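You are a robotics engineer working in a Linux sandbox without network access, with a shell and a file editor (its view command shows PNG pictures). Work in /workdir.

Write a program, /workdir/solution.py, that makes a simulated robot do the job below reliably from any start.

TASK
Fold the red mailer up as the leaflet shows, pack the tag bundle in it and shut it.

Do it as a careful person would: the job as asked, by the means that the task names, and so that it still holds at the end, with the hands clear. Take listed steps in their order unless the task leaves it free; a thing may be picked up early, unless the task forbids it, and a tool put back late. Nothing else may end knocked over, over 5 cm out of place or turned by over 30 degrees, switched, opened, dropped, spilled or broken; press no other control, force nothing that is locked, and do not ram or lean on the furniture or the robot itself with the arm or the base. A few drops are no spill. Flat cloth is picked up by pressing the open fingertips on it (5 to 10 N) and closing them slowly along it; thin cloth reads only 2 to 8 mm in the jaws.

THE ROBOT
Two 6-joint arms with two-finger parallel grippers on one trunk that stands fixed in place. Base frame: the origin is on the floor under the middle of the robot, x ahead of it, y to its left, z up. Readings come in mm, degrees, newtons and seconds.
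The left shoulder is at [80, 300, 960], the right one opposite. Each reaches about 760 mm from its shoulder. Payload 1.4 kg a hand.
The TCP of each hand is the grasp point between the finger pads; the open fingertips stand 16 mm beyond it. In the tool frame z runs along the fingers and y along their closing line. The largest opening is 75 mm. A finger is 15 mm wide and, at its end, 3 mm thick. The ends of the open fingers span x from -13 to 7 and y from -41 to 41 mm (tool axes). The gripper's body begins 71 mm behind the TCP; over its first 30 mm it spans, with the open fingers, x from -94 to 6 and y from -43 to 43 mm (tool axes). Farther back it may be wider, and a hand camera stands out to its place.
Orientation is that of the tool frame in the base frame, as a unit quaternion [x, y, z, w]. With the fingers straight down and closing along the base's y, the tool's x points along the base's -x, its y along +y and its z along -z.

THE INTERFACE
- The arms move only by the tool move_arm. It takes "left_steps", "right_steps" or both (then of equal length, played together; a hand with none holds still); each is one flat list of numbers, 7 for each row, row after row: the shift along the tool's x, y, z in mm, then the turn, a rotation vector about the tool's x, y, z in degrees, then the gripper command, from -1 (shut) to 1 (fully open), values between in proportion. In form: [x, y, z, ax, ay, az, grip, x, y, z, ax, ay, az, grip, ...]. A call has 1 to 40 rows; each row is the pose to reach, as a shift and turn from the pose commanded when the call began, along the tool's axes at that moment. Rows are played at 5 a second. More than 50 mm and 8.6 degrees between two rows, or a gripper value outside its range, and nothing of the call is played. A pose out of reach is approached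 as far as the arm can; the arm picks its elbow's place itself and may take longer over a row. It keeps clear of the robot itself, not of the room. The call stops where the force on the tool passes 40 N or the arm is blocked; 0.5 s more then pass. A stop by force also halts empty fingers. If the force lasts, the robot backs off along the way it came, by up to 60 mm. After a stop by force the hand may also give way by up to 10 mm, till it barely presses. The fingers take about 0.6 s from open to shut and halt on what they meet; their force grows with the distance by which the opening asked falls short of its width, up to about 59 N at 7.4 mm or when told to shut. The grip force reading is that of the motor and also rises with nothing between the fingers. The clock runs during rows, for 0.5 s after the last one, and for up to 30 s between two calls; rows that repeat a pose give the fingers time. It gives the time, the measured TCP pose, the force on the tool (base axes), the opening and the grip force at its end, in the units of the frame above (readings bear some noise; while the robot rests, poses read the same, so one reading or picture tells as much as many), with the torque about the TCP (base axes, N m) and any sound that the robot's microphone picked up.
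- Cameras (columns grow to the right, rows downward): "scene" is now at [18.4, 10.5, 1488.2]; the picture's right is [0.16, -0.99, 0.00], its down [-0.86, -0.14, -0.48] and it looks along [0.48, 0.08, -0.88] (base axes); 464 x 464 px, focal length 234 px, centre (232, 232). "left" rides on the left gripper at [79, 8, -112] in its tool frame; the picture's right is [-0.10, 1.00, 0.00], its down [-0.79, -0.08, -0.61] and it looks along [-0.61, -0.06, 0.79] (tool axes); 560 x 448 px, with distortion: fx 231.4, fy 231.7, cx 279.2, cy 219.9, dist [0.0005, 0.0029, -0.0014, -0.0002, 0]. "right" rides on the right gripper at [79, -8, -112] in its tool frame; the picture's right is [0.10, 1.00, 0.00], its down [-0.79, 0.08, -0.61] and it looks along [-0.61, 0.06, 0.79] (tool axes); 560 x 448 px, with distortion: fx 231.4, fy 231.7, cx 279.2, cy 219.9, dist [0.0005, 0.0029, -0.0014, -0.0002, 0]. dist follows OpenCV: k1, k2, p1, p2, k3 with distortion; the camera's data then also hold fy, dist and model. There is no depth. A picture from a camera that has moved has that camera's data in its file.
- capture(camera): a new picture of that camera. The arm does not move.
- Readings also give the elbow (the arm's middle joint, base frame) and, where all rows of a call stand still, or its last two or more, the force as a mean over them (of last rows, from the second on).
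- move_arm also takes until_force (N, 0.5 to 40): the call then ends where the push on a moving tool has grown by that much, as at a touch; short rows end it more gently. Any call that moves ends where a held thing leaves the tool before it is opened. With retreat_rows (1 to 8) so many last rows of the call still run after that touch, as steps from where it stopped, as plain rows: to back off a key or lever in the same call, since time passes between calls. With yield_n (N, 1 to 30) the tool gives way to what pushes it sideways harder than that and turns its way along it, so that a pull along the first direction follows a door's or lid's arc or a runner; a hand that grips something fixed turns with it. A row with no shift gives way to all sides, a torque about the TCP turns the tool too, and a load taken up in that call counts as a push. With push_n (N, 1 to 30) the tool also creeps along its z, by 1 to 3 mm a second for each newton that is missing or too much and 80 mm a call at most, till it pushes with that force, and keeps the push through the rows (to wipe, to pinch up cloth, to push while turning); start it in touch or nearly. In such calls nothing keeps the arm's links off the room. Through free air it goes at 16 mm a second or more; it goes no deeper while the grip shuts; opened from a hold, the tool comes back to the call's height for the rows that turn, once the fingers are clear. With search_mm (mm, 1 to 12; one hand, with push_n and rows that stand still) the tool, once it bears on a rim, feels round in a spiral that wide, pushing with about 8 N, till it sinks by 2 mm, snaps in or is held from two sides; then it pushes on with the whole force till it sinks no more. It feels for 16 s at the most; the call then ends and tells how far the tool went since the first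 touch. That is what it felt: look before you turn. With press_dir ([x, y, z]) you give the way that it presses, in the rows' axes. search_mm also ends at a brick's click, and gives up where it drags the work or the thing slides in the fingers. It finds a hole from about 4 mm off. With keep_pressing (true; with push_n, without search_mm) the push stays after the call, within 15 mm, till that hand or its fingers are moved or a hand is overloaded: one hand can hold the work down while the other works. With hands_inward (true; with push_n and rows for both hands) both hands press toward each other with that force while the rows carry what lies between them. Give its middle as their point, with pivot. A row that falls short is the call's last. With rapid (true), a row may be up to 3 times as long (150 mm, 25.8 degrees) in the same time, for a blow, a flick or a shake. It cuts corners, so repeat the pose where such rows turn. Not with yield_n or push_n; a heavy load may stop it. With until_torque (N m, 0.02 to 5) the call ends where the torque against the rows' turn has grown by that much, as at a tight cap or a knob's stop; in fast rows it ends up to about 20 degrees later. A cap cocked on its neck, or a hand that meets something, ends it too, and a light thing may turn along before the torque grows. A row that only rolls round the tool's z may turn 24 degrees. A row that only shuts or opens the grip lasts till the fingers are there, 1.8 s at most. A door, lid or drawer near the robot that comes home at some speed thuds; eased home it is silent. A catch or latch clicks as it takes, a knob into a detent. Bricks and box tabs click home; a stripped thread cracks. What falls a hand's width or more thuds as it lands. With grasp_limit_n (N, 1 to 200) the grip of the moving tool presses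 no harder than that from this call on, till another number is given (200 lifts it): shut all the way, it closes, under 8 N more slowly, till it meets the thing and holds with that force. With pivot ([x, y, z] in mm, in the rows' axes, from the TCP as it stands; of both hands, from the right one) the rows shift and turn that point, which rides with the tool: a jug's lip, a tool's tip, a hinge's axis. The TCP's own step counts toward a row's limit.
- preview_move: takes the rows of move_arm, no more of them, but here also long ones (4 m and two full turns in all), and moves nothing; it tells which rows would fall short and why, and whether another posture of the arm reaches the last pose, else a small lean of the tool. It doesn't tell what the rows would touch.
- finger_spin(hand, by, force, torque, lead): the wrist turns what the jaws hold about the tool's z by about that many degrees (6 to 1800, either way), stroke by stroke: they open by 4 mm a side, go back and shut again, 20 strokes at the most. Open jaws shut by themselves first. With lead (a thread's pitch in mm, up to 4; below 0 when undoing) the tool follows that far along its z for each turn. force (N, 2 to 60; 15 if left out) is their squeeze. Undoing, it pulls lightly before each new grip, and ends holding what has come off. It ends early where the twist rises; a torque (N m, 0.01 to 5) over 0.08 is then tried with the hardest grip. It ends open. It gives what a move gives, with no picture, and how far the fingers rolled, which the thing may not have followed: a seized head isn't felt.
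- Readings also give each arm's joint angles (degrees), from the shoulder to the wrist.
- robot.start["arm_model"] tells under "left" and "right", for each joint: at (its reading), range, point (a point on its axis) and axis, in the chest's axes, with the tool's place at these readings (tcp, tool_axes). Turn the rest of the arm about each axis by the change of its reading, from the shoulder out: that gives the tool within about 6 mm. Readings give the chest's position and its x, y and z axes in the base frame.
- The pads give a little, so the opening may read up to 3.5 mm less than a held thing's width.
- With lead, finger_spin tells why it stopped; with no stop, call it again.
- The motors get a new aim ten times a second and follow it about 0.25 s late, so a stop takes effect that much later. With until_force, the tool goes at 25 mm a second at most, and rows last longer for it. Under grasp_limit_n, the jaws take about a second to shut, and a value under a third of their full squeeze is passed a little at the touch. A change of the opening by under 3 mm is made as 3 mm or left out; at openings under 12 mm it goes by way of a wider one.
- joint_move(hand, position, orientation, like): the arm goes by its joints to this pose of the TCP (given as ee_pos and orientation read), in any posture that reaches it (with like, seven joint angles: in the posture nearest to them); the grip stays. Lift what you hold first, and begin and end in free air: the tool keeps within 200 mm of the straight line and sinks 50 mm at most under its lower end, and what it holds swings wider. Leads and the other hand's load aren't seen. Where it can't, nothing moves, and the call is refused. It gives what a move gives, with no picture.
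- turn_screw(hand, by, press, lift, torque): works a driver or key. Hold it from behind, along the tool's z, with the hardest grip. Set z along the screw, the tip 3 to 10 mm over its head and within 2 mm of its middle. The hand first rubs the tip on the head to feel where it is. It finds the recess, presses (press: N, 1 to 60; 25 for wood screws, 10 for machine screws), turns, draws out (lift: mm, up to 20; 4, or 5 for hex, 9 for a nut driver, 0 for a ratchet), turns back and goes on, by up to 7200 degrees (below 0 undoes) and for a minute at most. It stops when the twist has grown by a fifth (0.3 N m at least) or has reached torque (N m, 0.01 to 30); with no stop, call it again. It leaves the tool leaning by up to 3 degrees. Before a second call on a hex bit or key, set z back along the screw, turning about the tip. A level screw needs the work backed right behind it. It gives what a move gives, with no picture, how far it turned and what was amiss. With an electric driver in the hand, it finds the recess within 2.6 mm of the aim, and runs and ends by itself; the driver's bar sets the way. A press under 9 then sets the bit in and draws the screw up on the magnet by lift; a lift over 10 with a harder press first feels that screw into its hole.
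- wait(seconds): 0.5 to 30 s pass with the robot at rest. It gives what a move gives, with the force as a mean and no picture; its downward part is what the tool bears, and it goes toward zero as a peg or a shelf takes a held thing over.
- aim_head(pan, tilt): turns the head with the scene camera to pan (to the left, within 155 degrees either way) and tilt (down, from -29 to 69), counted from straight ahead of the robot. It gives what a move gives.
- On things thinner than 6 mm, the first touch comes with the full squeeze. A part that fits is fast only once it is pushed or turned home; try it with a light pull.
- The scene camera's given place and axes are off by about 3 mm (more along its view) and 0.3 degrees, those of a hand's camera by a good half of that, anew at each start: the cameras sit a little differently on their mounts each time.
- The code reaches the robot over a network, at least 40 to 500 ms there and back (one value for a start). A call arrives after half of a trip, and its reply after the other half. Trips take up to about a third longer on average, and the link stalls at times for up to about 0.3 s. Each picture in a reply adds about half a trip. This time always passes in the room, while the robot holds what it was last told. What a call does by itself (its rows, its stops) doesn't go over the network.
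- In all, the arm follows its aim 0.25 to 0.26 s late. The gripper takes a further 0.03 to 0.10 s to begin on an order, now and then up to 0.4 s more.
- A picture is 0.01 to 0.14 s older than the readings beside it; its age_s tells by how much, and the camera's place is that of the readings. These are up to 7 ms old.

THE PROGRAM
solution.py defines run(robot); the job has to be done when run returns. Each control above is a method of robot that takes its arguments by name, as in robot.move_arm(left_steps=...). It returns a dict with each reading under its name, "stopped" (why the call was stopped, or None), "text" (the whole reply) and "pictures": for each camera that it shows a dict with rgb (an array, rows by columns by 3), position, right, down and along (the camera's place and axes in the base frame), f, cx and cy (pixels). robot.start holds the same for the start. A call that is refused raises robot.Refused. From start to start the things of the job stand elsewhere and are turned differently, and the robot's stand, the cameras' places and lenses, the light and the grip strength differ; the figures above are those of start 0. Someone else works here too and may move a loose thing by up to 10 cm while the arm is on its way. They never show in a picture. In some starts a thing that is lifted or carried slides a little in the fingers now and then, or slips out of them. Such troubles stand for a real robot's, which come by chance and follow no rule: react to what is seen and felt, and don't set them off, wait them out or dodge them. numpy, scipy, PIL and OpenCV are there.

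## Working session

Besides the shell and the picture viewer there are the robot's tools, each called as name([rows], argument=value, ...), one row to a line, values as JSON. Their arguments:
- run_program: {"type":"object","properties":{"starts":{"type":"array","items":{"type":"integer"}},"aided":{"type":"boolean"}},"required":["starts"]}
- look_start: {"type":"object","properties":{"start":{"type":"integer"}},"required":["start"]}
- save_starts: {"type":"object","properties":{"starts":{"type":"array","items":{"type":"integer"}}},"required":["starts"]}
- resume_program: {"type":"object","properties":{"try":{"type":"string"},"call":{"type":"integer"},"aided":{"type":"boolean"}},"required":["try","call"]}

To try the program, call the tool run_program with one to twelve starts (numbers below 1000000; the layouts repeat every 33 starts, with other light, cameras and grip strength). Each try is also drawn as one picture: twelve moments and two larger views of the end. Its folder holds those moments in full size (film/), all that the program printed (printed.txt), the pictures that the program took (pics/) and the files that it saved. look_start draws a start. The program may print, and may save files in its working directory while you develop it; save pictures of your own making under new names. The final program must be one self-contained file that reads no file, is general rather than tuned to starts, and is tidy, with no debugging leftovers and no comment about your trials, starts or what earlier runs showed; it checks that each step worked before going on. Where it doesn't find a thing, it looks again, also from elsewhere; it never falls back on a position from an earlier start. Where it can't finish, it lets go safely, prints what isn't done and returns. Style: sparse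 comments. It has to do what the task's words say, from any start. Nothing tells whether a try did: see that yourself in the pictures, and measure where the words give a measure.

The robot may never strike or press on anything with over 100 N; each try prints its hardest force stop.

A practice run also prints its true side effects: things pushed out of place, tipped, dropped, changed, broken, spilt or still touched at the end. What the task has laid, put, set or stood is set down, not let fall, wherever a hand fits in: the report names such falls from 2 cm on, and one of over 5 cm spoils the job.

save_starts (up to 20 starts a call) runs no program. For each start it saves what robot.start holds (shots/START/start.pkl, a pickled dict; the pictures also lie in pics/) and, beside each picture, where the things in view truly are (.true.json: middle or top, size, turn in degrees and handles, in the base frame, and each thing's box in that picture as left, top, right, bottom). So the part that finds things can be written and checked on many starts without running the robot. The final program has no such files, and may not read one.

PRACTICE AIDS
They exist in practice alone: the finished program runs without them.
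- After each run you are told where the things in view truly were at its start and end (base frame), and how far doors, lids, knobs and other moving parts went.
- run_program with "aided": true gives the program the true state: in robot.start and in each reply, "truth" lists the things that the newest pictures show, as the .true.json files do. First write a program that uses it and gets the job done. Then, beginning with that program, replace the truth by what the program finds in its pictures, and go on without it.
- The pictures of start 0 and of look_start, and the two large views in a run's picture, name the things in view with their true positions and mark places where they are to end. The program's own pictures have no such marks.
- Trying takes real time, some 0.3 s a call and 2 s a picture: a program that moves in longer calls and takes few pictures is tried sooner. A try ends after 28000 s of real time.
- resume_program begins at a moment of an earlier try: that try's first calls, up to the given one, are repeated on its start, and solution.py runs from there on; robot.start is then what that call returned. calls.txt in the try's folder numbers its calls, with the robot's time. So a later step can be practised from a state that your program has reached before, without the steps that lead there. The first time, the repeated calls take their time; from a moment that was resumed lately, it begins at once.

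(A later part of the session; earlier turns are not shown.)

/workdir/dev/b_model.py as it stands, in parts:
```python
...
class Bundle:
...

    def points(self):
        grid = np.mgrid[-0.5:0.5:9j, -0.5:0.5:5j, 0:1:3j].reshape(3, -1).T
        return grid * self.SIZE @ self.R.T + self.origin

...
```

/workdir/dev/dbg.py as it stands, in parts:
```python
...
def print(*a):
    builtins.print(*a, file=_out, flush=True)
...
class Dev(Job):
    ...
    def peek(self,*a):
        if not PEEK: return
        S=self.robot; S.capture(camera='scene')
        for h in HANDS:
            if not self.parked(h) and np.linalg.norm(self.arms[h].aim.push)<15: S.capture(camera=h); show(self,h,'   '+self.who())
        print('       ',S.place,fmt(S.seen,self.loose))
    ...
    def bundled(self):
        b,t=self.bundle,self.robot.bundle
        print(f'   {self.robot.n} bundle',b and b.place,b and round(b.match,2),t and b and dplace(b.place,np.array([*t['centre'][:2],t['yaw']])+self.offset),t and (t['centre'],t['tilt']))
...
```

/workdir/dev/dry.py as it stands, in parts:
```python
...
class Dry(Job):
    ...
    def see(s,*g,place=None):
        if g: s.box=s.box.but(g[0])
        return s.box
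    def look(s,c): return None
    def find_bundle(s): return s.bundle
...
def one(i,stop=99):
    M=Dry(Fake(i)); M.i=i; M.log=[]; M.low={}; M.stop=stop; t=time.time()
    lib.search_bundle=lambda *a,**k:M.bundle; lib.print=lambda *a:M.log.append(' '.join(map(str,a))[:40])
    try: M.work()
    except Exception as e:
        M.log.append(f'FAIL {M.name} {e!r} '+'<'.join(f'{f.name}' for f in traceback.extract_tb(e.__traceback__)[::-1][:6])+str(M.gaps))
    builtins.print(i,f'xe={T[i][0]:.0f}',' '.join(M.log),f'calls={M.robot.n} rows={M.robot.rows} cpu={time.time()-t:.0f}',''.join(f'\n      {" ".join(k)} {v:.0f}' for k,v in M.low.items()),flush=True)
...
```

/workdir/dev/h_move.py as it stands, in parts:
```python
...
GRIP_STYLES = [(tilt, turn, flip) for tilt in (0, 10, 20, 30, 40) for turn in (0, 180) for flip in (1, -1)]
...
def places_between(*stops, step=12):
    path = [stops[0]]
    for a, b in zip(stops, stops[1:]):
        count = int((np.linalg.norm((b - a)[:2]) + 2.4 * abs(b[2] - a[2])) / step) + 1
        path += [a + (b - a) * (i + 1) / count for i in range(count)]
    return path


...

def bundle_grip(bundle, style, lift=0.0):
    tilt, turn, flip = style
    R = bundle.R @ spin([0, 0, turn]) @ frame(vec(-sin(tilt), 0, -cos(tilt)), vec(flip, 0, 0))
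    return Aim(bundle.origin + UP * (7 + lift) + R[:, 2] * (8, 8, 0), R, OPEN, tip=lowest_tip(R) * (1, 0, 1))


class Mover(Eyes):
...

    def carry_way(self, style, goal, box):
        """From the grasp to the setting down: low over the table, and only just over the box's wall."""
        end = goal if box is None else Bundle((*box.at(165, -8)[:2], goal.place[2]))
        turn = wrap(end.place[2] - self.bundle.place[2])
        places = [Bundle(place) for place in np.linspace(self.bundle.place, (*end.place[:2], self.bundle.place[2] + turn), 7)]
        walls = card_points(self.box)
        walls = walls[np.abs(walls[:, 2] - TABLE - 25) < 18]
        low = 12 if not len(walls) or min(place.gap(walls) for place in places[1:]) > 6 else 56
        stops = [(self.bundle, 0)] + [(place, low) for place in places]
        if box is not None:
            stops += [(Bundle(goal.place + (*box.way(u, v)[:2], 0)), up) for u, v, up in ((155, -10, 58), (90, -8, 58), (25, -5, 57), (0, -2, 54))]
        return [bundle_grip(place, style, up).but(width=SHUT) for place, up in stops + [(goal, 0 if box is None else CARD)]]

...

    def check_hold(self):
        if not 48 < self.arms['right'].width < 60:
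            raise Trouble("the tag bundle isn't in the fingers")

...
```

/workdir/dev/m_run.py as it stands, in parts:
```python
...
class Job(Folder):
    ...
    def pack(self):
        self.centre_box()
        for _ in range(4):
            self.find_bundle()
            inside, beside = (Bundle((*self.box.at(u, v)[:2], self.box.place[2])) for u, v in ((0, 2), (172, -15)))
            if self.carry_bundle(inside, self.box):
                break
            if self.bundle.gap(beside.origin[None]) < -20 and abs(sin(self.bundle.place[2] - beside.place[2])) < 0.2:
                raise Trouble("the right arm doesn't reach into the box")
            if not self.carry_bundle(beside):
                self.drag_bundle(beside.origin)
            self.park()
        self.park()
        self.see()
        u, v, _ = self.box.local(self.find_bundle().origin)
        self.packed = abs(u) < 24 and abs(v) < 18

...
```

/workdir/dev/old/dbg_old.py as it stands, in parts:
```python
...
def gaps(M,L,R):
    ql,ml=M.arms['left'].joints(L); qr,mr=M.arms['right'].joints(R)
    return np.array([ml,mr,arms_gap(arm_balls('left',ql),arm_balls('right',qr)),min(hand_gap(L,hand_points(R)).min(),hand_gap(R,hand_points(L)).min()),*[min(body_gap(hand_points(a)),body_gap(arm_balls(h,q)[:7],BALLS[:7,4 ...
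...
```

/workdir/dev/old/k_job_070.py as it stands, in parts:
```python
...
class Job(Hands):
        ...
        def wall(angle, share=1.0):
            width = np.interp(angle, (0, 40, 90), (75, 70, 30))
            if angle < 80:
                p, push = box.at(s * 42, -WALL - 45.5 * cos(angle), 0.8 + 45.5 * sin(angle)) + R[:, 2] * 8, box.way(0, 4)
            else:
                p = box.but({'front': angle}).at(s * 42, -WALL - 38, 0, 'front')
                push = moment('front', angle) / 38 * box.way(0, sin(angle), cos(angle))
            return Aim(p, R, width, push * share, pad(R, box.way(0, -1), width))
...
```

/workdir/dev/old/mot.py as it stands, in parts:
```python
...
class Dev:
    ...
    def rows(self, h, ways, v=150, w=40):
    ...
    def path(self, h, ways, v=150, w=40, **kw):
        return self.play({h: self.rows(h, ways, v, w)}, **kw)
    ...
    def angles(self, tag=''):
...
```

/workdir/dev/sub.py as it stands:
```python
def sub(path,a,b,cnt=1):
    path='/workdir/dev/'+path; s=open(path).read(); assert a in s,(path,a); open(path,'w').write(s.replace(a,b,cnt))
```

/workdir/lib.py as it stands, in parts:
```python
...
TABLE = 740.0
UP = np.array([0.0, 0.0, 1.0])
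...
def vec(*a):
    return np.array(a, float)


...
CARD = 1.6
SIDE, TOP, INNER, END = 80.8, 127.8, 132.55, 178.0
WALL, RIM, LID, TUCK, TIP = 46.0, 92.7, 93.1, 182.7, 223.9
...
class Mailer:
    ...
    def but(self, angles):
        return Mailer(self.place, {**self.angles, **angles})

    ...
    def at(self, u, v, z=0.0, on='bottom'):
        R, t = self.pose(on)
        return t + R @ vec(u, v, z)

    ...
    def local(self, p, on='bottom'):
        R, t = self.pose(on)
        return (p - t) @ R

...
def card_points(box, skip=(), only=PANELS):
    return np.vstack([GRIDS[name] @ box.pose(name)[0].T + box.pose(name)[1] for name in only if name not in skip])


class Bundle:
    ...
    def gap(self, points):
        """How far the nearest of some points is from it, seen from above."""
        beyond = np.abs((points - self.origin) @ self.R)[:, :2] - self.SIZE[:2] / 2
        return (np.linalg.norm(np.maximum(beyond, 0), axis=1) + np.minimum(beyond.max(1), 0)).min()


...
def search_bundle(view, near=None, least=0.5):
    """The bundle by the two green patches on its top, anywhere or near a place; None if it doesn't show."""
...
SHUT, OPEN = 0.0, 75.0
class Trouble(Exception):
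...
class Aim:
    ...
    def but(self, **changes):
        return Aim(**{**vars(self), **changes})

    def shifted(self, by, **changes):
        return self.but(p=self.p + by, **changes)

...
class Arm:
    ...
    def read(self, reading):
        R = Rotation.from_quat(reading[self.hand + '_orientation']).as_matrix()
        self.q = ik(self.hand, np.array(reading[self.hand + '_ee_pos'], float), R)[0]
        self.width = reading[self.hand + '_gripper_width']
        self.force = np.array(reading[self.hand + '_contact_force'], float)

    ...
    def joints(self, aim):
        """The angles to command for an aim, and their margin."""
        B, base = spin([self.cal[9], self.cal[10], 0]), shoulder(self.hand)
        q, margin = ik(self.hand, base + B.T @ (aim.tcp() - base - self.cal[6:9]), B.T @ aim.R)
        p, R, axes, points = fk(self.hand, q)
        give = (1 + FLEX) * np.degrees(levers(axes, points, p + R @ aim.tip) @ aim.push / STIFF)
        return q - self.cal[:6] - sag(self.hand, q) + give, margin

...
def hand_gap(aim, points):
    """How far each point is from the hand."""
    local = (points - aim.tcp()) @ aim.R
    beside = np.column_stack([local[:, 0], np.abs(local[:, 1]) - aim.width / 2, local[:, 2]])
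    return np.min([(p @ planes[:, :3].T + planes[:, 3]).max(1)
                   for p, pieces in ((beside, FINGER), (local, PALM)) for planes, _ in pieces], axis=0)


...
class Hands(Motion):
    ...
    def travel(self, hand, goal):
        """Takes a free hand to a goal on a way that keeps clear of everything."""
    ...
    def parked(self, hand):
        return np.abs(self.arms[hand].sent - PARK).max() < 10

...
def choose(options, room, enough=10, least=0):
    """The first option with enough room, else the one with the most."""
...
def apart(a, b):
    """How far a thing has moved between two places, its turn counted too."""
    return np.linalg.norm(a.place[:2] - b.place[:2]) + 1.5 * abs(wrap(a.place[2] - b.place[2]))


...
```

```bash
cd /workdir && sed -n '/== 7/,$p' runs/081_start12/out.txt | cut -c1-220 | head -50; sed -n '274,296p' runs/081_start12/calls.txt | cut -c1-200
```

```text
== 7 packing the tag bundle call 276 t=461 cpu=29
   277 bundle [ 533.  -158.    91.5] 0.85 [-2.8  0.5  0.5] ([539.0, -158.0, 751.0], 0)
   279 bundle [ 536.  -160.    91.5] 0.9 [ 0.2 -1.5  0.5] ([539.0, -158.0, 751.0], 0)
 286 pack s [412.  95. -93.] e[ 0.5 -1.9  0.3] 0.87/316 lid=-19?
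   287 bundle [413.  77.  90.] 0.81 [-0.8  0.5  1. ] ([417.0, 77.0, 753.0], 0)
== 8 right wing call 287 t=487 cpu=31
 290 steady sl [412.  97. -93.] e[-0.1 -0.1  0. ] 0.89/388 lid=-18 Rw=1?
 294 steady sl [413.  97. -93.] e[0.8 0.  0.1] 0.85/334 lid=-19 Rw=-2?
300    wing r at[103.3  -9.  102.3] err[ 0.9 -3.2 -3.6] push[ 1.  -1.3  1.9] F[ 1.4 -2.  -0.1] w16.2
        [415.  97. -93.] lid=-10 Rw=55
304    wing r at[53.4 38.5 98. ] err[ 3.4 -1.9 -1.9] push[-2.1 -0.  -1.2] F[-3.5  2.6 -1.5] w7.2
        [415.  98. -93.] Rw=172
 309 attempt s [412.  97. -93.] e[0.6 0.1 0.1] 0.88/316 lid=-8? Rw=88?
== 9 left wing call 309 t=529 cpu=33
 312 steady sr [413.  97. -93.] e[ 0.6 -0.1 -0. ] 0.93/398 lid=-9 Lw=-0? Rw=88
 316 steady sr [412.  97. -93.] e[-0.2 -0.6 -0.2] 0.93/397 lid=-10 Lw=-0? Rw=87
322    wing l at[-103.2   -3.4  104.7] err[-0.8  2.4 -1.2] push[ -6.3 -12.3  13.7] F[-1.6 -4.3  2.1] w16.6
        [415.  98. -93.] lid=-9 Lw=54 Rw=86
326    wing l at[-52.1  39.5  98.8] err[-2.  -1.  -1.1] push[ 1.5 -0.4 -0.6] F[ 0.9  5.8 -0.3] w7.9
        [415.  97. -93.] Lw=172 Rw=93
 331 attempt s [412.  97. -93.] e[ 0.2 -0.2  0.2] 0.88/304 lid=-7? Lw=86 Rw=87?
== 10 shutting the lid call 331 t=573 cpu=34
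 334 steady sr [412.  96. -93.] e[ 0.1 -1.1  0. ] 0.96/390 lid=-8 tuck=1 Lw=86 Ri=90/84 Rw=86
 338 steady sr [412.  97. -93.] e[-0.2 -0.4  0.2] 0.95/391 lid=-8 tuck=1 Lw=86 Ri=90/84 Rw=85
 345 fold_tuck slr [412.  96. -93.] e[-0.1 -0.8  0.1] 0.87/456 lid=-5 tuck=46 Lw=82 Ri=90/84 Rw=86
349    lid l at[-14.1 -11.9 110.7] err[-2.1 -1.4  0.6] push[ 0.4 -0.4 -1.8] F[-1.6 -4.2 -3.2] w32.0
        [415.  98. -93.] lid=24 tuck=110 Lw=86 Rw=106
353    lid l at[-11.4 -35.1  47.4] err[0.6 2.8 4.2] push[ 1.1  6.7 -8.7] F[ 0.7  0.4 -5.4] w31.7
354    lid r at[122.    3.5  85.5] err[ 0.3 -0.1 -1.6] push[0.3 0.8 1. ] F[-0.2 -0.8  2. ] w23.8
        [419.  96. -93.] lid=70 tuck=112 Lw=88 Rw=88
358    lid l at[-13.5 -10.7  58.5] err[-1.5  6.9 13.2] push[  2.4   5.4 -38. ] F[  3.1   7.1 -34.7] w55.1
359    lid r at[121.9   3.8  85.9] err[ 0.2  0.1 -1.3] push[0.1 0.9 0.8] F[-0.1 -0.9  1.2] w23.8
        [410.  97. -90.] lid=72 tuck=100 Lw=88 Rw=88
 364 attempt s [404.  99. -87.] e[ 2.  -0.5  0.2] 0.93/298 lid=56? tuck=55/99 Lw=87 Rw=86?
 367 steady sr [404.  99. -87.] e[ 1.5 -0.4 -0.1] 0.86/420 lid=71 tuck=64/99 Lw=87 Rw=86
 371 steady sr [403.  99. -87.] e[ 0.7 -0.5 -0.2] 0.97/473 lid=71 tuck=94/100 Lw=87 Rw=86
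375    lid l at[-12.4 -10.9 109.4] err[-0.4 -0.4 -0.7] push[ 0.4 -0.7  0.3] F[ 3.   5.1 -0.6] w32.4
        [405. 100. -87.] lid=71 tuck=101 Lw=88 Rw=88
379    lid l at[ -5.  -11.8  73.5] err[ 7.  26.1 30.3] push[  3.2   4.6 -18.8] F[  2.    3.  -14.6] w31.3
380    lid r at[120.    4.   85.7] err[-1.3 -0.8 -1.5] push[3.1 0.2 1.3] F[ 0.2 -2.8  2.5] w24.1
        [407.  99. -88.] lid=72 tuck=100 Lw=88 Rw=88
   ! 382 ['stops so far: 1, the hardest at 42 N', 'stopped in row 6 (left hand): the force on the tool passed its limit at 42 N (the readings are from after the stop); the commanded pose is now the measured one']
Trouble: the arm stopped: stopped in row 6 (left hand): the force on the tool passed its limit at 42 N (the readings are from after the stop); the commanded pose is now the measured one
    382 take:653 < play:638 < together:675 < go:665 < lid:1755 < attempt:1818 [ 17.  127.8  56.8  43.4 145.7 286.  180.2  85.6 238.5]

== end call 382 t=662 cpu=37
274 458.4 s move_arm
275 461.4 s move_arm
276 461.5 s capture
277 461.9 s capture
278 467.0 s move_arm
279 467.1 s capture
280 468.9 s move_arm
281 472.2 s move_arm
282 477.4 s move_arm
283 479.2 s move_arm
284 481.8 s move_arm
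285 487.4 s move_arm
286 487.4 s capture
287 487.6 s capture
288 491.4 s move_arm
289 491.4 s capture
290 491.5 s capture
291 493.5 s move_arm
292 494.5 s move_arm
293 494.5 s capture
294 494.6 s capture
295 499.3 s move_arm
296 503.2 s move_arm
```

```bash
cd /workdir && sed -n '/== 1/,$p' runs/081_start2/out.txt | cut -c1-220 | head -50; cat o l sheet.py mk.sh
```

```text
== 1 back wall call 67 t=143 cpu=14
 70 hold sr [393. 113.   5.] e[ 1.  -0.5 -0.1] 0.93/417 back=-0 lid=0
 74 back_wall sr [391. 113.   5.] e[-0.6  0.3 -0.1] 0.92/356 back=-0 lid=0
 85 lift_lid slr [391. 113.   5.] e[-0.5 -0.5 -0.2] 0.95/227 back=59 lid=21
 89 pinch_lid slr [394. 114.   4.] e[ 1.9  0.3 -0.3] 0.91/261 back=65 lid=22
93    back_wall l at[-6.7  7.9 30.7] err[-6.7 -2.  -0.3] push[ 1.  -4.8 -5.5] F[ 9.7 -7.2 -6. ] w1.3
        [391. 113.   5.] back=142 lid=-46
 97 back_wall slr [393. 114.   5.] e[ 1.1  0.4 -0. ] 0.97/288 back=87 lid=-6
 103 drag_by_lid sl [405.  99. -79.] e[-0.  -0.4  0.1] 0.83/288 back=93 lid=-9 tilt2
 106 drag_by_lid sl [399. 100. -80.] e[ 0.5 -0.9 -0.2] 0.83/253 back=94 lid=-11
 110 hold slr [400. 100. -80.] e[ 0.7 -0.8 -0.2] 0.86/405 back=93 lid=-10
 117 attempt s [395. 100. -77.] e[ 0.9  0.2 -0.2] 0.92/300 back=69? lid=-14?
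== 2 front wall call 117 t=225 cpu=18
 120 hold sr [394. 100. -77.] e[ 0.2  0.2 -0. ] 0.95/428 front=1 back=69 lid=-14
 124 front_wall sr [393. 100. -77.] e[-0.3  0.2 -0. ] 0.95/328 front=1 back=69 lid=-14
 130 front_wall slr [397. 101. -80.] e[-0.6 -0.6 -0.1] 0.93/321 front=-1 back=68 lid=-15
Trouble: the front wall doesn't lift
    130 front_wall:1540 < attempt:1818 [ 21.1  75.8  30.6  33.1  94.4 132.   21.9  17.5 284.5]

== end call 130 t=249 cpu=20
#!/bin/bash
cd /workdir; d=$(ls -dt runs/* | head -1); echo $d; cat $d/out.txt
#!/bin/bash
# l RUN N : tail of each start's log
for d in runs/$1_*; do echo "#### $d"; grep -v '^   *\[\|^[0-9]*    \|sights' $d/out.txt | tail -${2:-8} | cut -c1-${3:-175}; done
import sys,glob,pickle,cv2,numpy as np,os
# usage: sheet.py run names... [-c cols] [-s scale] [-r x0,y0,x1,y1]
a=sys.argv[1:]; opt={'-c':3,'-s':1.0,'-r':None,'-o':'v/a.png'}
for k in list(opt):
    if k in a:
        i=a.index(k); opt[k]=a[i+1]; del a[i:i+2]
run=sorted(glob.glob(f'runs/{a[0]}*'))[-1] if a[0]!='last' else sorted(glob.glob('runs/*'))[-1]
ims=[]
for n in a[1:]:
    fs=sorted(glob.glob(f'{run}/{n}.pkl'),key=os.path.getmtime) or sorted(glob.glob(f'{run}/{n}.png')) or sorted(glob.glob(f'{run}/pics/{n}.png'))
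    fs.sort()
    for f in fs:
        im=pickle.load(open(f,'rb'))[0]['rgb'][:,:,::-1].copy() if f.endswith('pkl') else cv2.imread(f)
        if im.shape[:2]==(448,560):
            im=cv2.rotate(im,cv2.ROTATE_180)
            if opt['-r']:
                x0,y0,x1,y1=map(int,opt['-r'].split(',')); im=im[y0:y1,x0:x1]
        elif im.shape[:2]==(464,464): im=cv2.resize(im[110:334,92:372],(560,448),interpolation=cv2.INTER_CUBIC)
        if ims: im=cv2.resize(im,ims[0].shape[1::-1],interpolation=cv2.INTER_CUBIC)
        else: im=cv2.resize(im,None,fx=float(opt['-s']),fy=float(opt['-s']),interpolation=cv2.INTER_CUBIC)
        im=cv2.convertScaleAbs(im,alpha=1.45)
        cv2.putText(im,os.path.basename(f)[:-4],(4,16),0,0.55,(0,255,255),2)
        ims.append(im)
c=min(int(opt['-c']),len(ims))
while len(ims)%c: ims.append(ims[0]*0)
cv2.imwrite(opt['-o'],np.vstack([np.hstack(ims[i:i+c]) for i in range(0,len(ims),c)]))
#!/bin/bash
# mk.sh X.py [state.pk]
cd /workdir; cat dev/[a-m]_*.py > lib.py; cat lib.py dev/dbg.py > solution.py
if [ -n "$2" ]; then echo "STATE='$(base64 -w0 $2)'" >> solution.py; fi
cat "$1" >> solution.py; python3 -m py_compile solution.py
```

```bash
cd /workdir && cat > dev/x3.py <<'EOF'
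USE_TRUTH=False; ONCE=True; STOP=7
_go=Dev.go
def go(self,hand,*aims,**kw):
    if len(aims)>8 and self.step==7:
        print('style R',aims[0].R.round(2).tolist())
        for i,a in enumerate(aims):
            _go(self,hand,a,**kw)
            if i in (0,3,6,7,8,9,10): 
                self.peek(); print('      bundle',self.robot.bundle and (self.robot.bundle['centre'],self.robot.bundle['tilt'],self.robot.bundle['yaw']))
    else:
        _go(self,hand,*aims,**kw)
        if self.step==7: self.peek(); print('      bundle',self.robot.bundle and (self.robot.bundle['centre'],self.robot.bundle['tilt'],self.robot.bundle['yaw']))
Dev.go=go
EOF
./mk.sh dev/x3.py runs/081_start12/state7.pk
```

```text
(no output)
```

resume_program(try="081_start12", call=276, aided=true)

```text
start 12: the program ran to its end; ended at 494 s after 43 calls; force stops 0; side effects: none; picture: runs/082_start12/film.png
truly, at the start (base frame, mm): red mailer middle [384.0, 73.0, 741.0], turned -112.0 degrees; tag bundle middle [504.0, -100.0, 753.0], turned 5.0 degrees; red mailer inside top [387.0, 71.0, 742.0], turned -112.0 degrees; red mailer front wall middle [320.0, 98.0, 741.0], turned to 0.0 degrees (shut 90.0, open 0.0); red mailer left front ear middle [358.0, 189.0, 741.0], turned to 0.0 degrees (shut 90.0, open 0.0); red mailer left outer wall middle [423.0, 169.0, 741.0], turned to -0.0 degrees (shut 90.0, open 0.0); red mailer left wall top middle [432.0, 193.0, 741.0], turned to -0.0 degrees (shut 90.0, open 0.0); red mailer right front ear middle [284.0, 7.0, 741.0], turned to -0.0 degrees (shut 90.0, open 0.0); red mailer left inner wall middle [442.0, 217.0, 741.0], turned to 0.0 degrees (shut 90.0, open 0.0); red mailer left back ear middle [483.0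, 138.0, 741.0], turned to 0.0 degrees (shut 90.0, open 0.0); red mailer back wall middle [448.0, 47.0, 741.0], turned to -0.0 degrees (shut 90.0, open 0.0); red mailer right outer wall middle [345.0, -24.0, 741.0], turned to -0.0 degrees (shut 90.0, open 0.0); red mailer right wall top middle [335.0, -48.0, 741.0], turned to -0.0 degrees (shut 90.0, open 0.0); red mailer right back ear middle [410.0, -43.0, 741.0], turned to -0.0 degrees (shut 90.0, open 0.0); red mailer right inner wall middle [326.0, -72.0, 741.0], turned to -0.0 degrees (shut 90.0, open 0.0); red mailer lid middle [512.0, 21.0, 741.0], turned to -0.0 degrees (shut 90.0, open 0.0)
truly, at the end (base frame, mm): red mailer middle [414.0, 87.0, 741.0], turned -89.0 degrees; tag bundle middle [417.0, 73.0, 753.0], turned 91.0 degrees; red mailer inside top [418.0, 87.0, 742.0], turned -89.0 degrees; red mailer left wall top middle [413.0, 166.0, 788.0], turned to 87.6 degrees (shut 90.0, open 0.0); red mailer left lid wing middle [476.0, 177.0, 832.0], turned to 0.1 degrees (shut 90.0, open 0.0); red mailer left front ear middle [386.0, 165.0, 763.0], turned to 89.4 degrees (shut 90.0, open 0.0); red mailer left outer wall middle [413.0, 168.0, 765.0], turned to 89.4 degrees (shut 90.0, open 0.0); red mailer left inner wall middle [413.0, 163.0, 765.0], turned to 91.5 degrees (shut 90.0, open 0.0); red mailer left back ear middle [440.0, 166.0, 763.0], turned to 89.4 degrees (shut 90.0, open 0.0)
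truly, parts that move: red mailer front wall turns from 90 (shut) to 0 (open) degrees: 0 at the start, 0 to 89.4 on the way, 89.4 at the end; red mailer left front ear turns from 90 (shut) to 0 (open) degrees: 0 at the start, 0 to 95.4 on the way, 89.4 at the end; red mailer left outer wall turns from 90 (shut) to 0 (open) degrees: -0 at the start, -0.1 to 90.5 on the way, 89.4 at the end; red mailer left wall top turns from 90 (shut) to 0 (open) degrees: -0 at the start, -0 to 103.3 on the way, 87.6 at the end; red mailer right front ear turns from 90 (shut) to 0 (open) degrees: -0 at the start, -0 to 90.1 on the way, 89.4 at the end; red mailer left inner wall turns from 90 (shut) to 0 (open) degrees: 0 at the start, 0 to 112.7 on the way, 91.5 at the end; red mailer left back ear turns from 90 (shut) to 0 (open) degrees: 0 at the start, -2.5 to 90.9 on the way, 89.4 at the end; red mailer back wall turns from 90 (shut) to 0 (open) degrees: -0 at the start, -0 to 139 on the way, 89.1 at the end
```

```bash
cd /workdir && ./o | cut -c1-200
```

```text
runs/082_start12
== 7 packing the tag bundle call 276 t=462 cpu=1
   277 bundle [ 534. -158.   93.] 0.84 [-1.8  0.5  2. ] ([539.0, -158.0, 751.0], 0)
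   279 bundle [ 537.  -159.    91.5] 0.9 [ 1.2 -0.5  0.5] ([539.0, -158.0, 751.0], 0)
282    go r at[230.6 128.6   9.5] err[-0.3  1.1  2.5] push[-0.6  0.5 -2.4] F[ 0.1 -0.1 -1.8] w74.9
        [415.  77. -91.] lid=-18
      bundle ([539.0, -158.0, 751.0], 0, 91.0)
285    go r at[230.7 128.1   7.9] err[-0.2  0.6  0.9] push[-0.4  0.3 -0.5] F[-0.4  0.8 -0.7] w54.4
        [415.  77. -91.] lid=-18
      bundle ([539.0, -158.0, 751.0], 0, 91.0)
style R [[0.02, -1.0, -0.01], [-0.94, -0.03, 0.34], [-0.34, 0.0, -0.94]]
288    go r at[230.8 127.1  15.5] err[-0.1 -0.5 -3.5] push[ 0.3 -0.4  4.9] F[ 1.1 -0.2  2. ] w54.4
        [415.  77. -91.] lid=-18
      bundle ([538.0, -159.0, 759.0], 0, 91.0)
293    go r at[196.8  56.2  17. ] err[ 0.2 -3.6 -2. ] push[ 0.5 -0.2  2.1] F[ 2.5 -6.7  2.9] w54.4
        [415.  77. -91.] lid=-18
      bundle ([469.0, -125.0, 760.0], 0, 90.0)
298    go r at[163.6  -9.9  16.1] err[ 1.3 -1.9 -2.9] push[ 0.9 -0.3  5.7] F[ 0.6 -3.5  1.2] w54.4
        [409.  88. -92.] lid=-17
      bundle ([403.0, -91.0, 759.0], 0, 89.0)
301    go r at[152.3  -9.2  62.3] err[ 0.1 -1.2 -2.7] push[ 1.  -0.7  4.5] F[0.2 0.1 2.7] w54.4
        [409.  88. -92.] lid=-17
      bundle ([404.0, -81.0, 805.0], 0, 89.0)
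304    go r at[87.9 -7.8 65.9] err[ 0.6 -1.8  0.9] push[-0.1 -0.2 -3.2] F[-3.5  5.1  0.2] w54.4
        [409.  88. -92.] lid=-17
      bundle ([406.0, -15.0, 809.0], 1, 89.0)
307    go r at[22.9 -6.1 64.3] err[ 0.7 -3.1  0.3] push[ 0.4 -0.4 -3.4] F[-4.8  5.1  0.4] w54.4
        [409.  88. -92.] lid=-17
      bundle ([408.0, 50.0, 807.0], 1, 89.0)
310    go r at[-3.5 -2.2 62.7] err[-0.8 -2.2  1.7] push[-0.  -0.2 -3.7] F[-6.3  6.   0. ] w54.4
        [409.  88. -92.] lid=-17
      bundle ([414.0, 75.0, 806.0], 0, 89.0)
313    go r at[-0.9 -1.7  9.2] err[ 1.9 -3.7  0.6] push[-0.5  0.2 -6.1] F[-6.3  6.4 -5.7] w54.4
        [409.  88. -92.] lid=-22
      bundle ([413.0, 74.0, 753.0], 0, 89.0)
316    go r at[-2.8 -1.3 61.1] err[-0.1 -3.3 -2.5] push[ 0.8 -0.6  1. ] F[-0.2  1.6  2.1] w61.6
        [414.  87. -89.] lid=-19
      bundle ([417.0, 73.0, 753.0], 0, 91.0)
 318 pack s [411.  86. -89.] e[ 0.4 -0.7 -0.2] 0.99/337 lid=-19?
   319 bundle [414.   73.   91.5] 0.84 [0.2 0.5 0.5] ([417.0, 73.0, 753.0], 0)
The mailer is packed and shut.
== end call 319 t=494 cpu=3
```

```bash
cd /workdir && python3 - <<'EOF'
import sys; sys.path.insert(0,'dev')
from sub import sub
s=open('dev/h_move.py').read()
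a=s.index('    def carry_way(self'); b=s.index('    def check_hold')
new='''    def in_box(self, bundle):
        u, v, _ = self.box.local(bundle.origin)
        return self.box.angles['outer', 1] > 80 and abs(u) < SIDE and abs(v) < WALL

    def way_over_table(self, goal):
        """Places and heights that take the bundle, low over the table, to its goal or to the side of the box."""
        start, stops = self.bundle.place, [goal.place]
        if self.in_box(self.bundle):
            return [(self.bundle, 6)]
        if self.in_box(goal):
            u, v, _ = self.box.local(self.bundle.origin)
            stops = [vec(*self.box.at(u, v)[:2], bundle.place[2])
                     for u, v, bundle in ((max(u, 195), v, self.bundle), (195, -8, goal), (168, -8, goal))]
        places = [Bundle(place) for place in places_between(start, *stops, step=35)]
        walls = card_points(self.box)
        walls = walls[np.abs(walls[:, 2] - TABLE - 25) < 18]
        low = 12 if not len(walls) or min(place.gap(walls) for place in places[1:]) > 6 else 56
        return [(place, low) for place in places]

    def way_down(self, start, goal):
        """Places and heights that take the bundle on to its goal, only just over the box's wall."""
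        if not self.in_box(goal):
            return [(goal, 6), (goal, 0)]
        stops = [] if self.in_box(start) else [(155, -10, 58), (90, -8, 58), (25, -5, 57), (0, -2, 54)]
        return [(Bundle(goal.place + (*self.box.way(u, v)[:2], 0)), up) for u, v, up in stops + [(0, 0, 7), (0, 0, CARD)]]

    def carry_plan(self, goal):
        """A style of grip and the goal, turned either way round, that the right arm reaches all the way; or None."""
        card = card_points(self.box, ['bottom'])
        card = card[card[:, 2] > TABLE + 4]

        def room(plan):
            style, end = plan
            ends = [bundle_grip(self.bundle, style, 60), bundle_grip(end, style, 56)]
            if self.room('right', ends) < 4:
                return self.gaps.min()
            stops = [(self.bundle, 0)] + self.way_over_table(end) + self.way_down(self.bundle, end)
            way = [bundle_grip(place, style, up, 58) for place, up in stops]
            # over the box, the hand may nudge the open lid
            spare = [-4 if not self.in_box(place) else 3 if up > 30 else 13 for place, up in stops]
            return min(self.room('right', ends + way), *(hand_gap(aim, card).min(initial=99) + x for aim, x in zip(way, spare)))
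        turn = (goal.place[2] - self.bundle.place[2] + 90) % 180 - 90
        goals = [Bundle((*goal.place[:2], self.bundle.place[2] + t)) for t in (turn, turn - 180 * np.sign(turn)) if abs(t) < 140]
        plan = choose(((style, end) for style in GRIP_STYLES for end in goals), room, 8, -np.inf)
        return plan if room(plan) > 3 else None

    def carry_bundle(self, goal):
        """Takes the bundle to a place on the table or in the box; False if the arm can't."""
        hand = 'right'
        for _ in range(4):
            plan = self.carry_plan(goal)
            if plan is None:
                return False
            style, goal = plan
            self.travel(hand, bundle_grip(self.bundle, style, 60))
            expected, self.bundle = self.bundle, search_bundle(self.look(hand), self.bundle.origin) or self.find_bundle()
            self.bundled()  #D
            self.bundle = min((Bundle(self.bundle.place + (0, 0, turn)) for turn in (0, 180)), key=lambda b: apart(b, expected))
            if apart(self.bundle, expected) < 9 and not self.parked(hand):
                break
        else:
            raise Trouble("the tag bundle doesn't lie still")
        start, box, way = self.bundle, self.box, self.way_over_table(goal)
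        grasp = bundle_grip(start, style, CARD, 66) if self.in_box(start) else bundle_grip(start, style)
        self.go(hand, grasp.shifted(UP * 45), grasp, speed=80)
        self.go(hand, *[grasp.but(width=SHUT)] * 6, grasp_limit_n=20)
        self.check_hold()
        self.bundle = None
        self.go(hand, *[bundle_grip(place, style, up, SHUT) for place, up in way])
        if self.in_box(goal):
            goal = Bundle(goal.place + self.see().place - box.place)
        *way, over, put = (bundle_grip(place, style, up, SHUT) for place, up in way[-1:] + self.way_down(start, goal))
        self.check_hold()
        self.go(hand, *way)
        self.check_hold()
        self.go(hand, over, put.but(push=-UP * 3), speed=50)
        self.go(hand, *[put.but(width=61)] * 3, put.shifted(UP * 20, width=61), put.shifted(UP * 55, width=61), speed=80)
        self.bundle = goal
        return True

'''
s=s[:a]+new+s[b:]
s=s.replace('''def bundle_grip(bundle, style, lift=0.0):''','''def bundle_grip(bundle, style, lift=0.0, width=OPEN):''').replace('''R[:, 2] * (8, 8, 0), R, OPEN, tip''','''R[:, 2] * (8, 8, 0), R, width, tip''')
open('dev/h_move.py','w').write(s)
sub('m_run.py','self.carry_bundle(inside, self.box)','self.carry_bundle(inside)')
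sub('m_run.py','''        u, v, _ = self.box.local(self.find_bundle().origin)
        self.packed = abs(u) < 24 and abs(v) < 18''','''        u, v, _ = self.box.local(self.find_bundle().origin)
        self.packed = abs(u) < 13 and abs(v) < 18''')
EOF
cat dev/dry.py dry.sh
```

```text
import sys,pickle,time,traceback,builtins; sys.path.insert(0,'/workdir')
import lib
from lib import *
np.set_printoptions(precision=0, suppress=True, linewidth=200)
T=pickle.load(open('/workdir/dev/tables.pk','rb')); L=pickle.load(open('/workdir/dev/layouts.pk','rb'))
GN='margin links h1 h2 bodyH bodyL floor card leaflet'.split()
class Fake:
    Refused=KeyError
    def __init__(s,i):
        s.start=pickle.load(open(f'/workdir/shots/{i}/start.pkl','rb')); s.r={k:v for k,v in s.start.items() if k!='pictures'}; s.r['text']='heard: click'; s.n=0; s.rows=0
    def move_arm(s,**kw):
        s.n+=1
        for h in HANDS:
            if h+'_steps' in kw:
                rows=np.array(kw[h+'_steps']).reshape(-1,7); s.rows+=len(rows); prev=np.zeros(7)
                for r in rows:
                    if np.linalg.norm(r[:3]-prev[:3])>50 or np.linalg.norm(rotvec(spin(prev[3:6]).T@spin(r[3:6])))>8.6: raise KeyError(f'row too long {r-prev}')
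                    prev=r
                R=Rotation.from_quat(s.r[h+'_orientation']).as_matrix(); s.r[h+'_ee_pos']=np.array(s.r[h+'_ee_pos'])+R@r[:3]; s.r[h+'_orientation']=Rotation.from_matrix(R@spin(r[3:6])).as_quat(); s.r[h+'_gripper_width']=(r[6]+1)*37.5
        return s.r
    def wait(s,**kw): return s.r
    def joint_move(s,**kw): return s.r
class Dry(Job):
    def __getattr__(s,n):
        if n in('peek','bundled','override'): return lambda *a:None
        raise AttributeError(n)
    def troubled(s): raise
    def skipped(s,k,name): s.name=name; return k>s.stop
    def see(s,*g,place=None):
        if g: s.box=s.box.but(g[0])
        return s.box
    def look(s,c): return None
    def find_bundle(s): return s.bundle
    def check_hold(s): pass
    def survey(s):
        s.play({h:s.swing(h,a.aim_at(PARK,SHUT)) for h,a in s.arms.items()})
        t=T[s.i]; s.box=Mailer(L[s.i]['m']); s.bundle=Bundle(L[s.i]['b']); r={6:-170,16:-170,26:-270}.get(s.i,round((t[1]+20)/50)*50-20); s.table=Table(t[0],r,r+680,t[3])
    def calibrate(s,n):
        s.park()
        for h in HANDS:
            v=s.viewpoints(h,n,[]); s.log.append(f'v{len(v)}')
            for a in v: s.travel(h,a)
            s.park(h)
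    def drag(s,rows,f): s.log.append(f'drag{len(rows)}:{len(list(rows.values())[0])}'); super().drag(rows,f)
    def carry_bundle(s,goal,box=None):
        ok=super().carry_bundle(goal,box)
        if ok: s.log.append(f'carry{goal.place}')
        return ok
    def play(s,rows,**o):
        for i in range(max(map(len,rows.values()))):
            now={h:rows[h][min(i,len(rows[h])-1)] if h in rows else s.arms[h].aim for h in HANDS}
            if i%2==0 and s.table or s.table and i==max(map(len,rows.values()))-1:
                for h in rows:
                    s.room(h,[now[h]],now[OTHER[h]]); who=next(f.name for f in traceback.extract_stack()[::-1] if f.name not in('play','go','together','travel','park','let_go'))
                    for n,g in zip(GN,s.gaps):
                        if g<(4 if n in('margin','links','bodyH','bodyL') else 2): k=(s.name[:9],who,h[0],n); s.low[k]=min(s.low.get(k,99),g)
        super().play(rows,**o)
def one(i,stop=99):
    M=Dry(Fake(i)); M.i=i; M.log=[]; M.low={}; M.stop=stop; t=time.time()
    lib.search_bundle=lambda *a,**k:M.bundle; lib.print=lambda *a:M.log.append(' '.join(map(str,a))[:40])
    try: M.work()
    except Exception as e:
        M.log.append(f'FAIL {M.name} {e!r} '+'<'.join(f'{f.name}' for f in traceback.extract_tb(e.__traceback__)[::-1][:6])+str(M.gaps))
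    builtins.print(i,f'xe={T[i][0]:.0f}',' '.join(M.log),f'calls={M.robot.n} rows={M.robot.rows} cpu={time.time()-t:.0f}',''.join(f'\n      {" ".join(k)} {v:.0f}' for k,v in M.low.items()),flush=True)
if __name__=='__main__':
    stop=int(sys.argv[1])
    for i in map(int,sys.argv[2:]): one(i,stop)
export OMP_NUM_THREADS=1; cd /workdir
python3 dev/dry.py ${1:-99} $(seq 0 2 32) > v/d1.txt 2>&1 & python3 dev/dry.py ${1:-99} $(seq 1 2 32) > v/d2.txt 2>&1; wait
cat v/d1.txt v/d2.txt | sed 's/The mailer is packed and shut./OK/; s/v3 v3 //; s/v5 v5 //; s/calls=.*//; s/carry\[[^]]*-90.\] OK/OK/; s/drag/d/g; s/Trouble: [^F]*//' | cut -c1-220
```

```bash
cd /workdir && sed -i 's/def carry_bundle(s,goal,box=None):/def carry_bundle(s,goal):/; s/super().carry_bundle(goal,box)/super().carry_bundle(goal)/' dev/dry.py && ./mk.sh dev/x1.py && time bash dry.sh 2>&1 | sed 's/carry\[[^]]*\]/c/g; s/d2:[0-9]* //g' | tr '\n' ';'
```

```text
0 xe=222 c OK ;      front wal front_wall l bodyH 1;2 xe=318 d1:13 OK ;4 xe=220 c OK ;      front wal front_wall l bodyH 1;6 xe=270 c OK ;8 xe=319 OK ;10 xe=318 OK ;12 xe=270 c OK ;14 xe=319 c OK ;16 xe=269 c OK ;18 xe=369 d1:21 OK ;20 xe=417 c OK ;22 xe=372 d1:10 d1:18 OK ;      packing t pack r margin 4;24 xe=221 c OK ;      front wal front_wall l bodyH 1;26 xe=322 OK ;28 xe=320 OK ;30 xe=419 c OK ;      finding t carry_bundle r margin 3;32 xe=269 c OK ;1 xe=371 c OK ;3 xe=269 c OK ;5 xe=370 d1:13 d1:18 d1:18 OK ;7 xe=317 OK ;9 xe=268 c OK ;11 xe=271 OK ;13 xe=320 c OK ;15 xe=319 c OK ;17 xe=319 d1:17 OK ;19 xe=320 d1:14 d1:17 OK ;21 xe=319 d1:19 OK ;23 xe=370 d1:8 FAIL packing the tag bundle Trouble("the right arm doesn't reach") play<play<together<go<carry_bundle<carry_bundle[ 15. 582. 472. 462. 202. 184.  23.  99. 304.] ;      packing t carry_bundle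 r margin -60;25 xe=267 OK ;27 xe=219 c OK ;      front wal front_wall l bodyH 2;29 xe=272 c OK ;31 xe=269 c OK ;
real	2m24.965s
user	4m37.267s
sys	0m0.551s
```

```bash
cd /workdir && python3 - <<'EOF'
import sys; sys.path.insert(0,'dev')
from sub import sub
sub('h_move.py','''            expected, self.bundle = self.bundle, search_bundle(self.look(hand), self.bundle.origin) or self.find_bundle()
            self.bundled()  #D
            self.bundle = min((Bundle(self.bundle.place + (0, 0, turn)) for turn in (0, 180)), key=lambda b: apart(b, expected))
''','''            expected, self.bundle = self.bundle, search_bundle(self.look(hand), self.bundle.origin) or self.find_bundle()
            self.bundled()  #D
            self.bundle = self.bundle.like(expected)
''')
sub('b_model.py','''    def points(self):
        grid = np.mgrid[-0.5:0.5:9j''','''    def like(self, other):
        """The same, with its turn counted so that it is nearest to another's."""
        return Bundle((*self.place[:2], other.place[2] + (self.place[2] - other.place[2] + 90) % 180 - 90))

    def points(self):
        grid = np.mgrid[-0.5:0.5:9j''')
sub('h_move.py','''        turn = (goal.place[2] - self.bundle.place[2] + 90) % 180 - 90
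        goals = [Bundle((*goal.place[:2], self.bundle.place[2] + t)) for t in (turn, turn - 180 * np.sign(turn)) if abs(t) < 140]
''','''        goals = [Bundle(goal.like(self.bundle).place + (0, 0, turn)) for turn in (0, 180, -180)]
        goals = [end for end in goals if abs(end.place[2] - self.bundle.place[2]) < 140]
''')
EOF
./mk.sh dev/x1.py; cat > /tmp/t23.py <<'EOF'
import sys; sys.path.insert(0,'/workdir/dev')
from dry import *
old=Dry.carry_plan
def cp(s,goal):
    p=old(s,goal); builtins.print('plan',s.bundle.place,goal.place,p and (p[0],p[1].place),s.box.place)
    if p:
        for place,up in [(s.bundle,0)]+s.way_over_table(p[1])+s.way_down(s.bundle,p[1]):
            q,m=s.arms['right'].joints(bundle_grip(place,p[0],up)); builtins.print('  ',place.place,up,q,round(m))
    return p
Dry.carry_plan=cp
one(23,7)
EOF
python3 /tmp/t23.py
```

```text
plan [678. -84. 133.] [ 605. -105.   25.] None [ 500.  230. -139.]
plan [678. -84. 133.] [ 580. -128.    0.] None [ 500.  230. -139.]
plan [678. -84. 133.] [ 605. -105.    0.] None [ 500.  230. -139.]
plan [678. -84. 133.] [ 605. -105.   55.] None [ 500.  230. -139.]
plan [678. -84. 133.] [ 630. -105.   25.] None [ 500.  230. -139.]
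plan [678. -84. 133.] [ 605. -128.   25.] None [ 500.  230. -139.]
plan [678. -84. 133.] [ 630. -105.   55.] None [ 500.  230. -139.]
plan [678. -84. 133.] [ 605. -128.    0.] None [ 500.  230. -139.]
plan [678. -84. 133.] [ 605. -105.   25.] None [ 500.  230. -139.]
plan [678. -84. 133.] [ 580. -128.    0.] None [ 500.  230. -139.]
plan [678. -84. 133.] [ 605. -105.    0.] None [ 500.  230. -139.]
plan [678. -84. 133.] [ 605. -105.   55.] None [ 500.  230. -139.]
plan [678. -84. 133.] [ 630. -105.   25.] None [ 500.  230. -139.]
plan [678. -84. 133.] [ 605. -128.   25.] None [ 500.  230. -139.]
plan [678. -84. 133.] [ 630. -105.   55.] None [ 500.  230. -139.]
plan [678. -84. 133.] [ 605. -128.    0.] None [ 500.  230. -139.]
plan [678. -84. 133.] [ 630. -105.    0.] None [ 500.  230. -139.]
plan [678. -84. 133.] [ 580. -105.   25.] None [ 500.  230. -139.]
plan [678. -84. 133.] [ 580. -128.   25.] None [ 500.  230. -139.]
plan [678. -84. 133.] [630. -80.  55.] None [ 500.  230. -139.]
plan [678. -84. 133.] [630. -80.  25.] None [ 500.  230. -139.]
plan [678. -84. 133.] [ 580. -105.    0.] None [ 500.  230. -139.]
plan [ 605. -105.  133.] [426.  75. -90.] None [424.  75. -90.]
plan [ 605. -105.  133.] [409. -97. -90.] ((40, 0, -1), array([409., -97., 270.])) [424.  75. -90.]
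   [ 605. -105.  133.] 0 [  34.   83.   33.   56.  129. -102.] 4
   [ 605. -105.  133.] 12 [  34.   82.   33.   57.  129. -102.] 4
   [ 591. -104.  142.] 12 [  34.   67.   64.   34.  127. -113.] 5
   [ 578. -104.  151.] 12 [  34.   59.   81.   18.  125. -124.] -6
   [ 565. -103.  160.] 12 [  33.   54.   95.    5.  121. -134.] -16
   [ 552. -103.  170.] 12 [  32.   49.  105.   -7.  116. -144.] -26
   [ 539. -102.  179.] 12 [  31.   46.  114.  -16.  110. -154.] -36
   [ 526. -102.  188.] 12 [  29.   44.  121.  -23.  103. -163.] -45
   [ 513. -101.  197.] 12 [  26.   42.  126.  -28.   96. -172.] -54
   [ 500. -101.  206.] 12 [ 24.  41. 129. -30.  88. 178.] -60
   [ 487. -100.  215.] 12 [ 21.  40. 131. -30.  81. 169.] -51
   [ 474. -100.  224.] 12 [ 18.  39. 132. -28.  73. 159.] -41
   [461. -99. 233.] 12 [ 15.  39. 131. -24.  66. 149.] -31
   [448. -99. 243.] 12 [ 13.  39. 129. -17.  61. 138.] -20
   [435. -98. 252.] 12 [ 12.  40. 126.  -8.  56. 127.] -9
   [422. -98. 261.] 12 [ 10.  41. 121.   2.  52. 115.] 3
   [409. -97. 270.] 12 [ 10.  43. 116.  13.  50. 103.] 15
   [409. -97. 270.] 6 [ 10.  44. 116.  12.  50. 103.] 15
   [409. -97. 270.] 0 [ 10.  45. 116.  11.  50. 103.] 15
23 xe=370 v3 v3 drag1:8 drag2:16 drag2:16 drag2:13 drag2:5 v5 v5 Trouble: the right arm doesn't reach FAIL packing the tag bundle Trouble("the right arm doesn't reach") play<play<together<go<carry_bundle<carry_bundle[ 15. 582. 472. 462. 202. 184.  23.  99. 304.] calls=154 rows=1896 cpu=9 
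      packing t carry_bundle r margin -60
```

```bash
cd /workdir && python3 - <<'EOF'
import sys; sys.path.insert(0,'dev')
from sub import sub
sub('h_move.py','''        return plan if room(plan) > 3 else None''','''        return plan if room(plan) >= 4 else None''')
EOF
./mk.sh dev/x1.py; python3 dev/dry.py 7 23 22 30
cat > dev/x3.py <<'EOF'
USE_TRUTH=False; ONCE=True; STOP=2
_play=Dev.play
def play(self,rows,**kw):
    if len(rows.get('left',[]))==35 and self.step==2:
        r=rows['left']
        for a,b in ((0,1),(1,2),(2,3),(3,5),(5,8),(8,35)):
            self.peek(); _play(self,{'left':r[a:b]},**kw)
    else: _play(self,rows,**kw)
Dev.play=play
_go=Dev.go
def go(self,hand,*aims,**kw):
    if kw.get('speed')==35:
        for a in aims: self.peek(); _go(self,hand,a,**kw)
    else: _go(self,hand,*aims,**kw)
Dev.go=go
EOF
./mk.sh dev/x3.py runs/081_start2/state2.pk
```

```text
23 xe=370 v3 v3 drag1:8 drag2:16 drag2:16 drag2:13 drag2:5 v5 v5 drag1:18 carry[426.  75. -90.] The mailer is packed and shut. calls=164 rows=2022 cpu=9 
22 xe=372 v3 v3 drag1:10 drag2:16 drag2:16 drag2:5 v5 v5 drag1:18 carry[428. 100. -90.] The mailer is packed and shut. calls=159 rows=1957 cpu=9 
      packing t pack r margin 4
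30 xe=419 v3 v3 drag1:7 drag2:16 drag2:10 drag2:5 v5 v5 drag1:15 carry[475.  75. -90.] The mailer is packed and shut. calls=159 rows=1917 cpu=8 
```

resume_program(try="081_start2", call=117, aided=true)

```text
start 2: the program ran to its end; ended at 279 s after 46 calls; force stops 0; side effects: none; picture: runs/083_start2/film.png
truly, at the start (base frame, mm): red mailer middle [465.0, 103.0, 741.0], turned 27.0 degrees; tag bundle middle [714.0, -44.0, 751.0], turned 168.0 degrees; red mailer inside top [463.0, 106.0, 742.0], turned 27.0 degrees; red mailer left lid wing middle [322.0, 186.0, 741.0], turned to 0.0 degrees (shut 90.0, open 0.0); red mailer left back ear middle [347.0, 119.0, 741.0], turned to 0.0 degrees (shut 90.0, open 0.0); red mailer lid middle [402.0, 226.0, 741.0], turned to -0.0 degrees (shut 90.0, open 0.0); red mailer back wall middle [433.0, 165.0, 741.0], turned to -0.0 degrees (shut 90.0, open 0.0); red mailer tuck flap middle [373.0, 284.0, 741.0], turned to -0.0 degrees (shut 90.0, open 0.0); red mailer left outer wall middle [372.0, 55.0, 741.0], turned to -0.0 degrees (shut 90.0, open 0.0); red mailer left wall top middle [349.0, 44.0, 741.0], turned to -0.0 degrees (shut 90.0, open 0.0); red mailer left inner wall middle [327.0, 32.0, 741.0], turned to -0.0 degrees (shut 90.0, open 0.0); red mailer right lid wing middle [481.0, 268.0, 741.0], turned to 0.0 degrees (shut 90.0, open 0.0); red mailer right back ear middle [521.0, 208.0, 741.0], turned to 0.0 degrees (shut 90.0, open 0.0); red mailer left front ear middle [409.0, -2.0, 741.0], turned to -0.0 degrees (shut 90.0, open 0.0); red mailer front wall middle [497.0, 41.0, 741.0], turned to 0.0 degrees (shut 90.0, open 0.0); red mailer right outer wall middle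 [558.0, 150.0, 741.0], turned to -0.0 degrees (shut 90.0, open 0.0)
truly, at the end (base frame, mm): red mailer middle [408.0, 103.0, 741.0], turned -90.0 degrees; tag bundle middle [585.0, -78.0, 751.0], turned 170.0 degrees; red mailer inside top [412.0, 103.0, 742.0], turned -90.0 degrees; red mailer left inner wall middle [407.0, 258.0, 741.0], turned to 0.0 degrees (shut 90.0, open 0.0); red mailer left front ear middle [353.0, 200.0, 761.0], turned to 0.3 degrees (shut 90.0, open 0.0); red mailer left wall top middle [408.0, 233.0, 741.0], turned to 0.0 degrees (shut 90.0, open 0.0); red mailer left outer wall middle [408.0, 207.0, 741.0], turned to 0.0 degrees (shut 90.0, open 0.0); red mailer left lid wing middle [501.0, 193.0, 821.0], turned to 0.1 degrees (shut 90.0, open 0.0); red mailer left back ear middle [463.0, 201.0, 761.0], turned to -0.9 degrees (shut 90.0, open 0.0)
truly, parts that move: red mailer left lid wing turns from 90 (shut) to 0 (open) degrees: 0 at the start, 0 to 0.1 on the way, 0.1 at the end; red mailer left back ear turns from 90 (shut) to 0 (open) degrees: 0 at the start, -7.5 to 0.1 on the way, -0.9 at the end; red mailer lid turns from 90 (shut) to 0 (open) degrees: -0 at the start, -46 to 22.6 on the way, -15.4 at the end; red mailer back wall turns from 90 (shut) to 0 (open) degrees: -0 at the start, -0.1 to 141.5 on the way, 66.9 at the end; red mailer tuck flap turns from 90 (shut) to 0 (open) degrees: -0 at the start, -0 to 5.4 on the way, 1.4 at the end; red mailer left outer wall turns from 90 (shut) to 0 (open) degrees: -0 at the start, -0 to 0.7 on the way, 0 at the end; red mailer left wall top turns from 90 (shut) to 0 (open) degrees: -0 at the start, -0 to -0 on the way, 0 at the end; red mailer left inner wall turns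 from 90 (shut) to 0 (open) degrees: -0 at the start, -0 to -0 on the way, 0 at the end
```

```bash
cd /workdir && ./o | cut -c1-200
```

```text
runs/083_start2
== 2 front wall call 117 t=225 cpu=1
 120 hold sr [394.  99. -77.] e[ 0.3 -0.  -0. ] 0.95/428 front=1 back=69 lid=-14
 124 front_wall sr [393.  99. -77.] e[-0.4  0.1 -0.1] 0.95/323 front=1 back=69 lid=-14
127    go l at[-42.2 -84.1  23.9] err[-1.  -1.   0.9] push[-0.3  0.7 -3.4] F[ 2.6  1.1 -1.5] w74.5
        [393.  99. -77.] back=69 lid=-15
130    go l at[-42.8 -95.1   8. ] err[-1.6  0.1  1.1] push[-0.1  0.4 -4. ] F[ 1.4 -0.3 -1.8] w74.5
        [393.  99. -77.] back=69 lid=-15
133    go l at[-41.2 -95.2  -5.6] err[ 0.  -0.1  1.4] push[-0.1  0.6 -4.8] F[ 0.4  0.  -1.8] w74.5
        [393.  99. -77.] back=69 lid=-15
136    play l at[-42.9 -91.   -6.9] err[-1.7 -0.9  0.2] push[-0.2  3.7 -1.6] F[ 1.3  2.9 -1.1] w74.8
        [393.  99. -78.] back=69 lid=-15
139    play l at[-42.9 -91.   -7. ] err[-1.6 -0.8  0. ] push[-0.1  3.6 -0.8] F[ 1.   3.8 -1.9] w74.8
        [393.  99. -78.] back=69 lid=-15
142    play l at[-42.5 -90.   -5.5] err[-1.3 -0.  -2.4] push[0.4 3.4 8.5] F[0.6 2.5 2.4] w74.8
        [394. 100. -78.] front=2 back=69 lid=-15
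145    play l at[-42.9 -89.3  -0.7] err[-1.7  0.2 -1.5] push[0.1 3.2 4.8] F[0.3 4.  3.3] w74.8
        [394. 100. -78.] front=7 back=69 lid=-15
148    play l at[-42.9 -87.1   7. ] err[-1.7  0.3 -1.5] push[0.4 3.5 5. ] F[-0.5  1.5  4.3] w74.8
        [394. 100. -78.] front=16 back=69 lid=-15
151    play l at[-44.7 -82.1  16.2] err[-3.5 -0.2 -2.9] push[0.4 3.  8.5] F[-0.4  2.7  3. ] w72.1
        [396. 101. -80.] front=24 back=68 lid=-15
 155 front_wall slr [404. 102. -84.] e[ 0.3 -1.2 -0.1] 0.96/346 front=67 back=67 lid=-15
 163 attempt s [409. 103. -90.] e[ 0.6 -0.1  0.3] 0.98/396 front=66? back=66? lid=-15?
The mailer is packed and shut.
== end call 163 t=279 cpu=2
```

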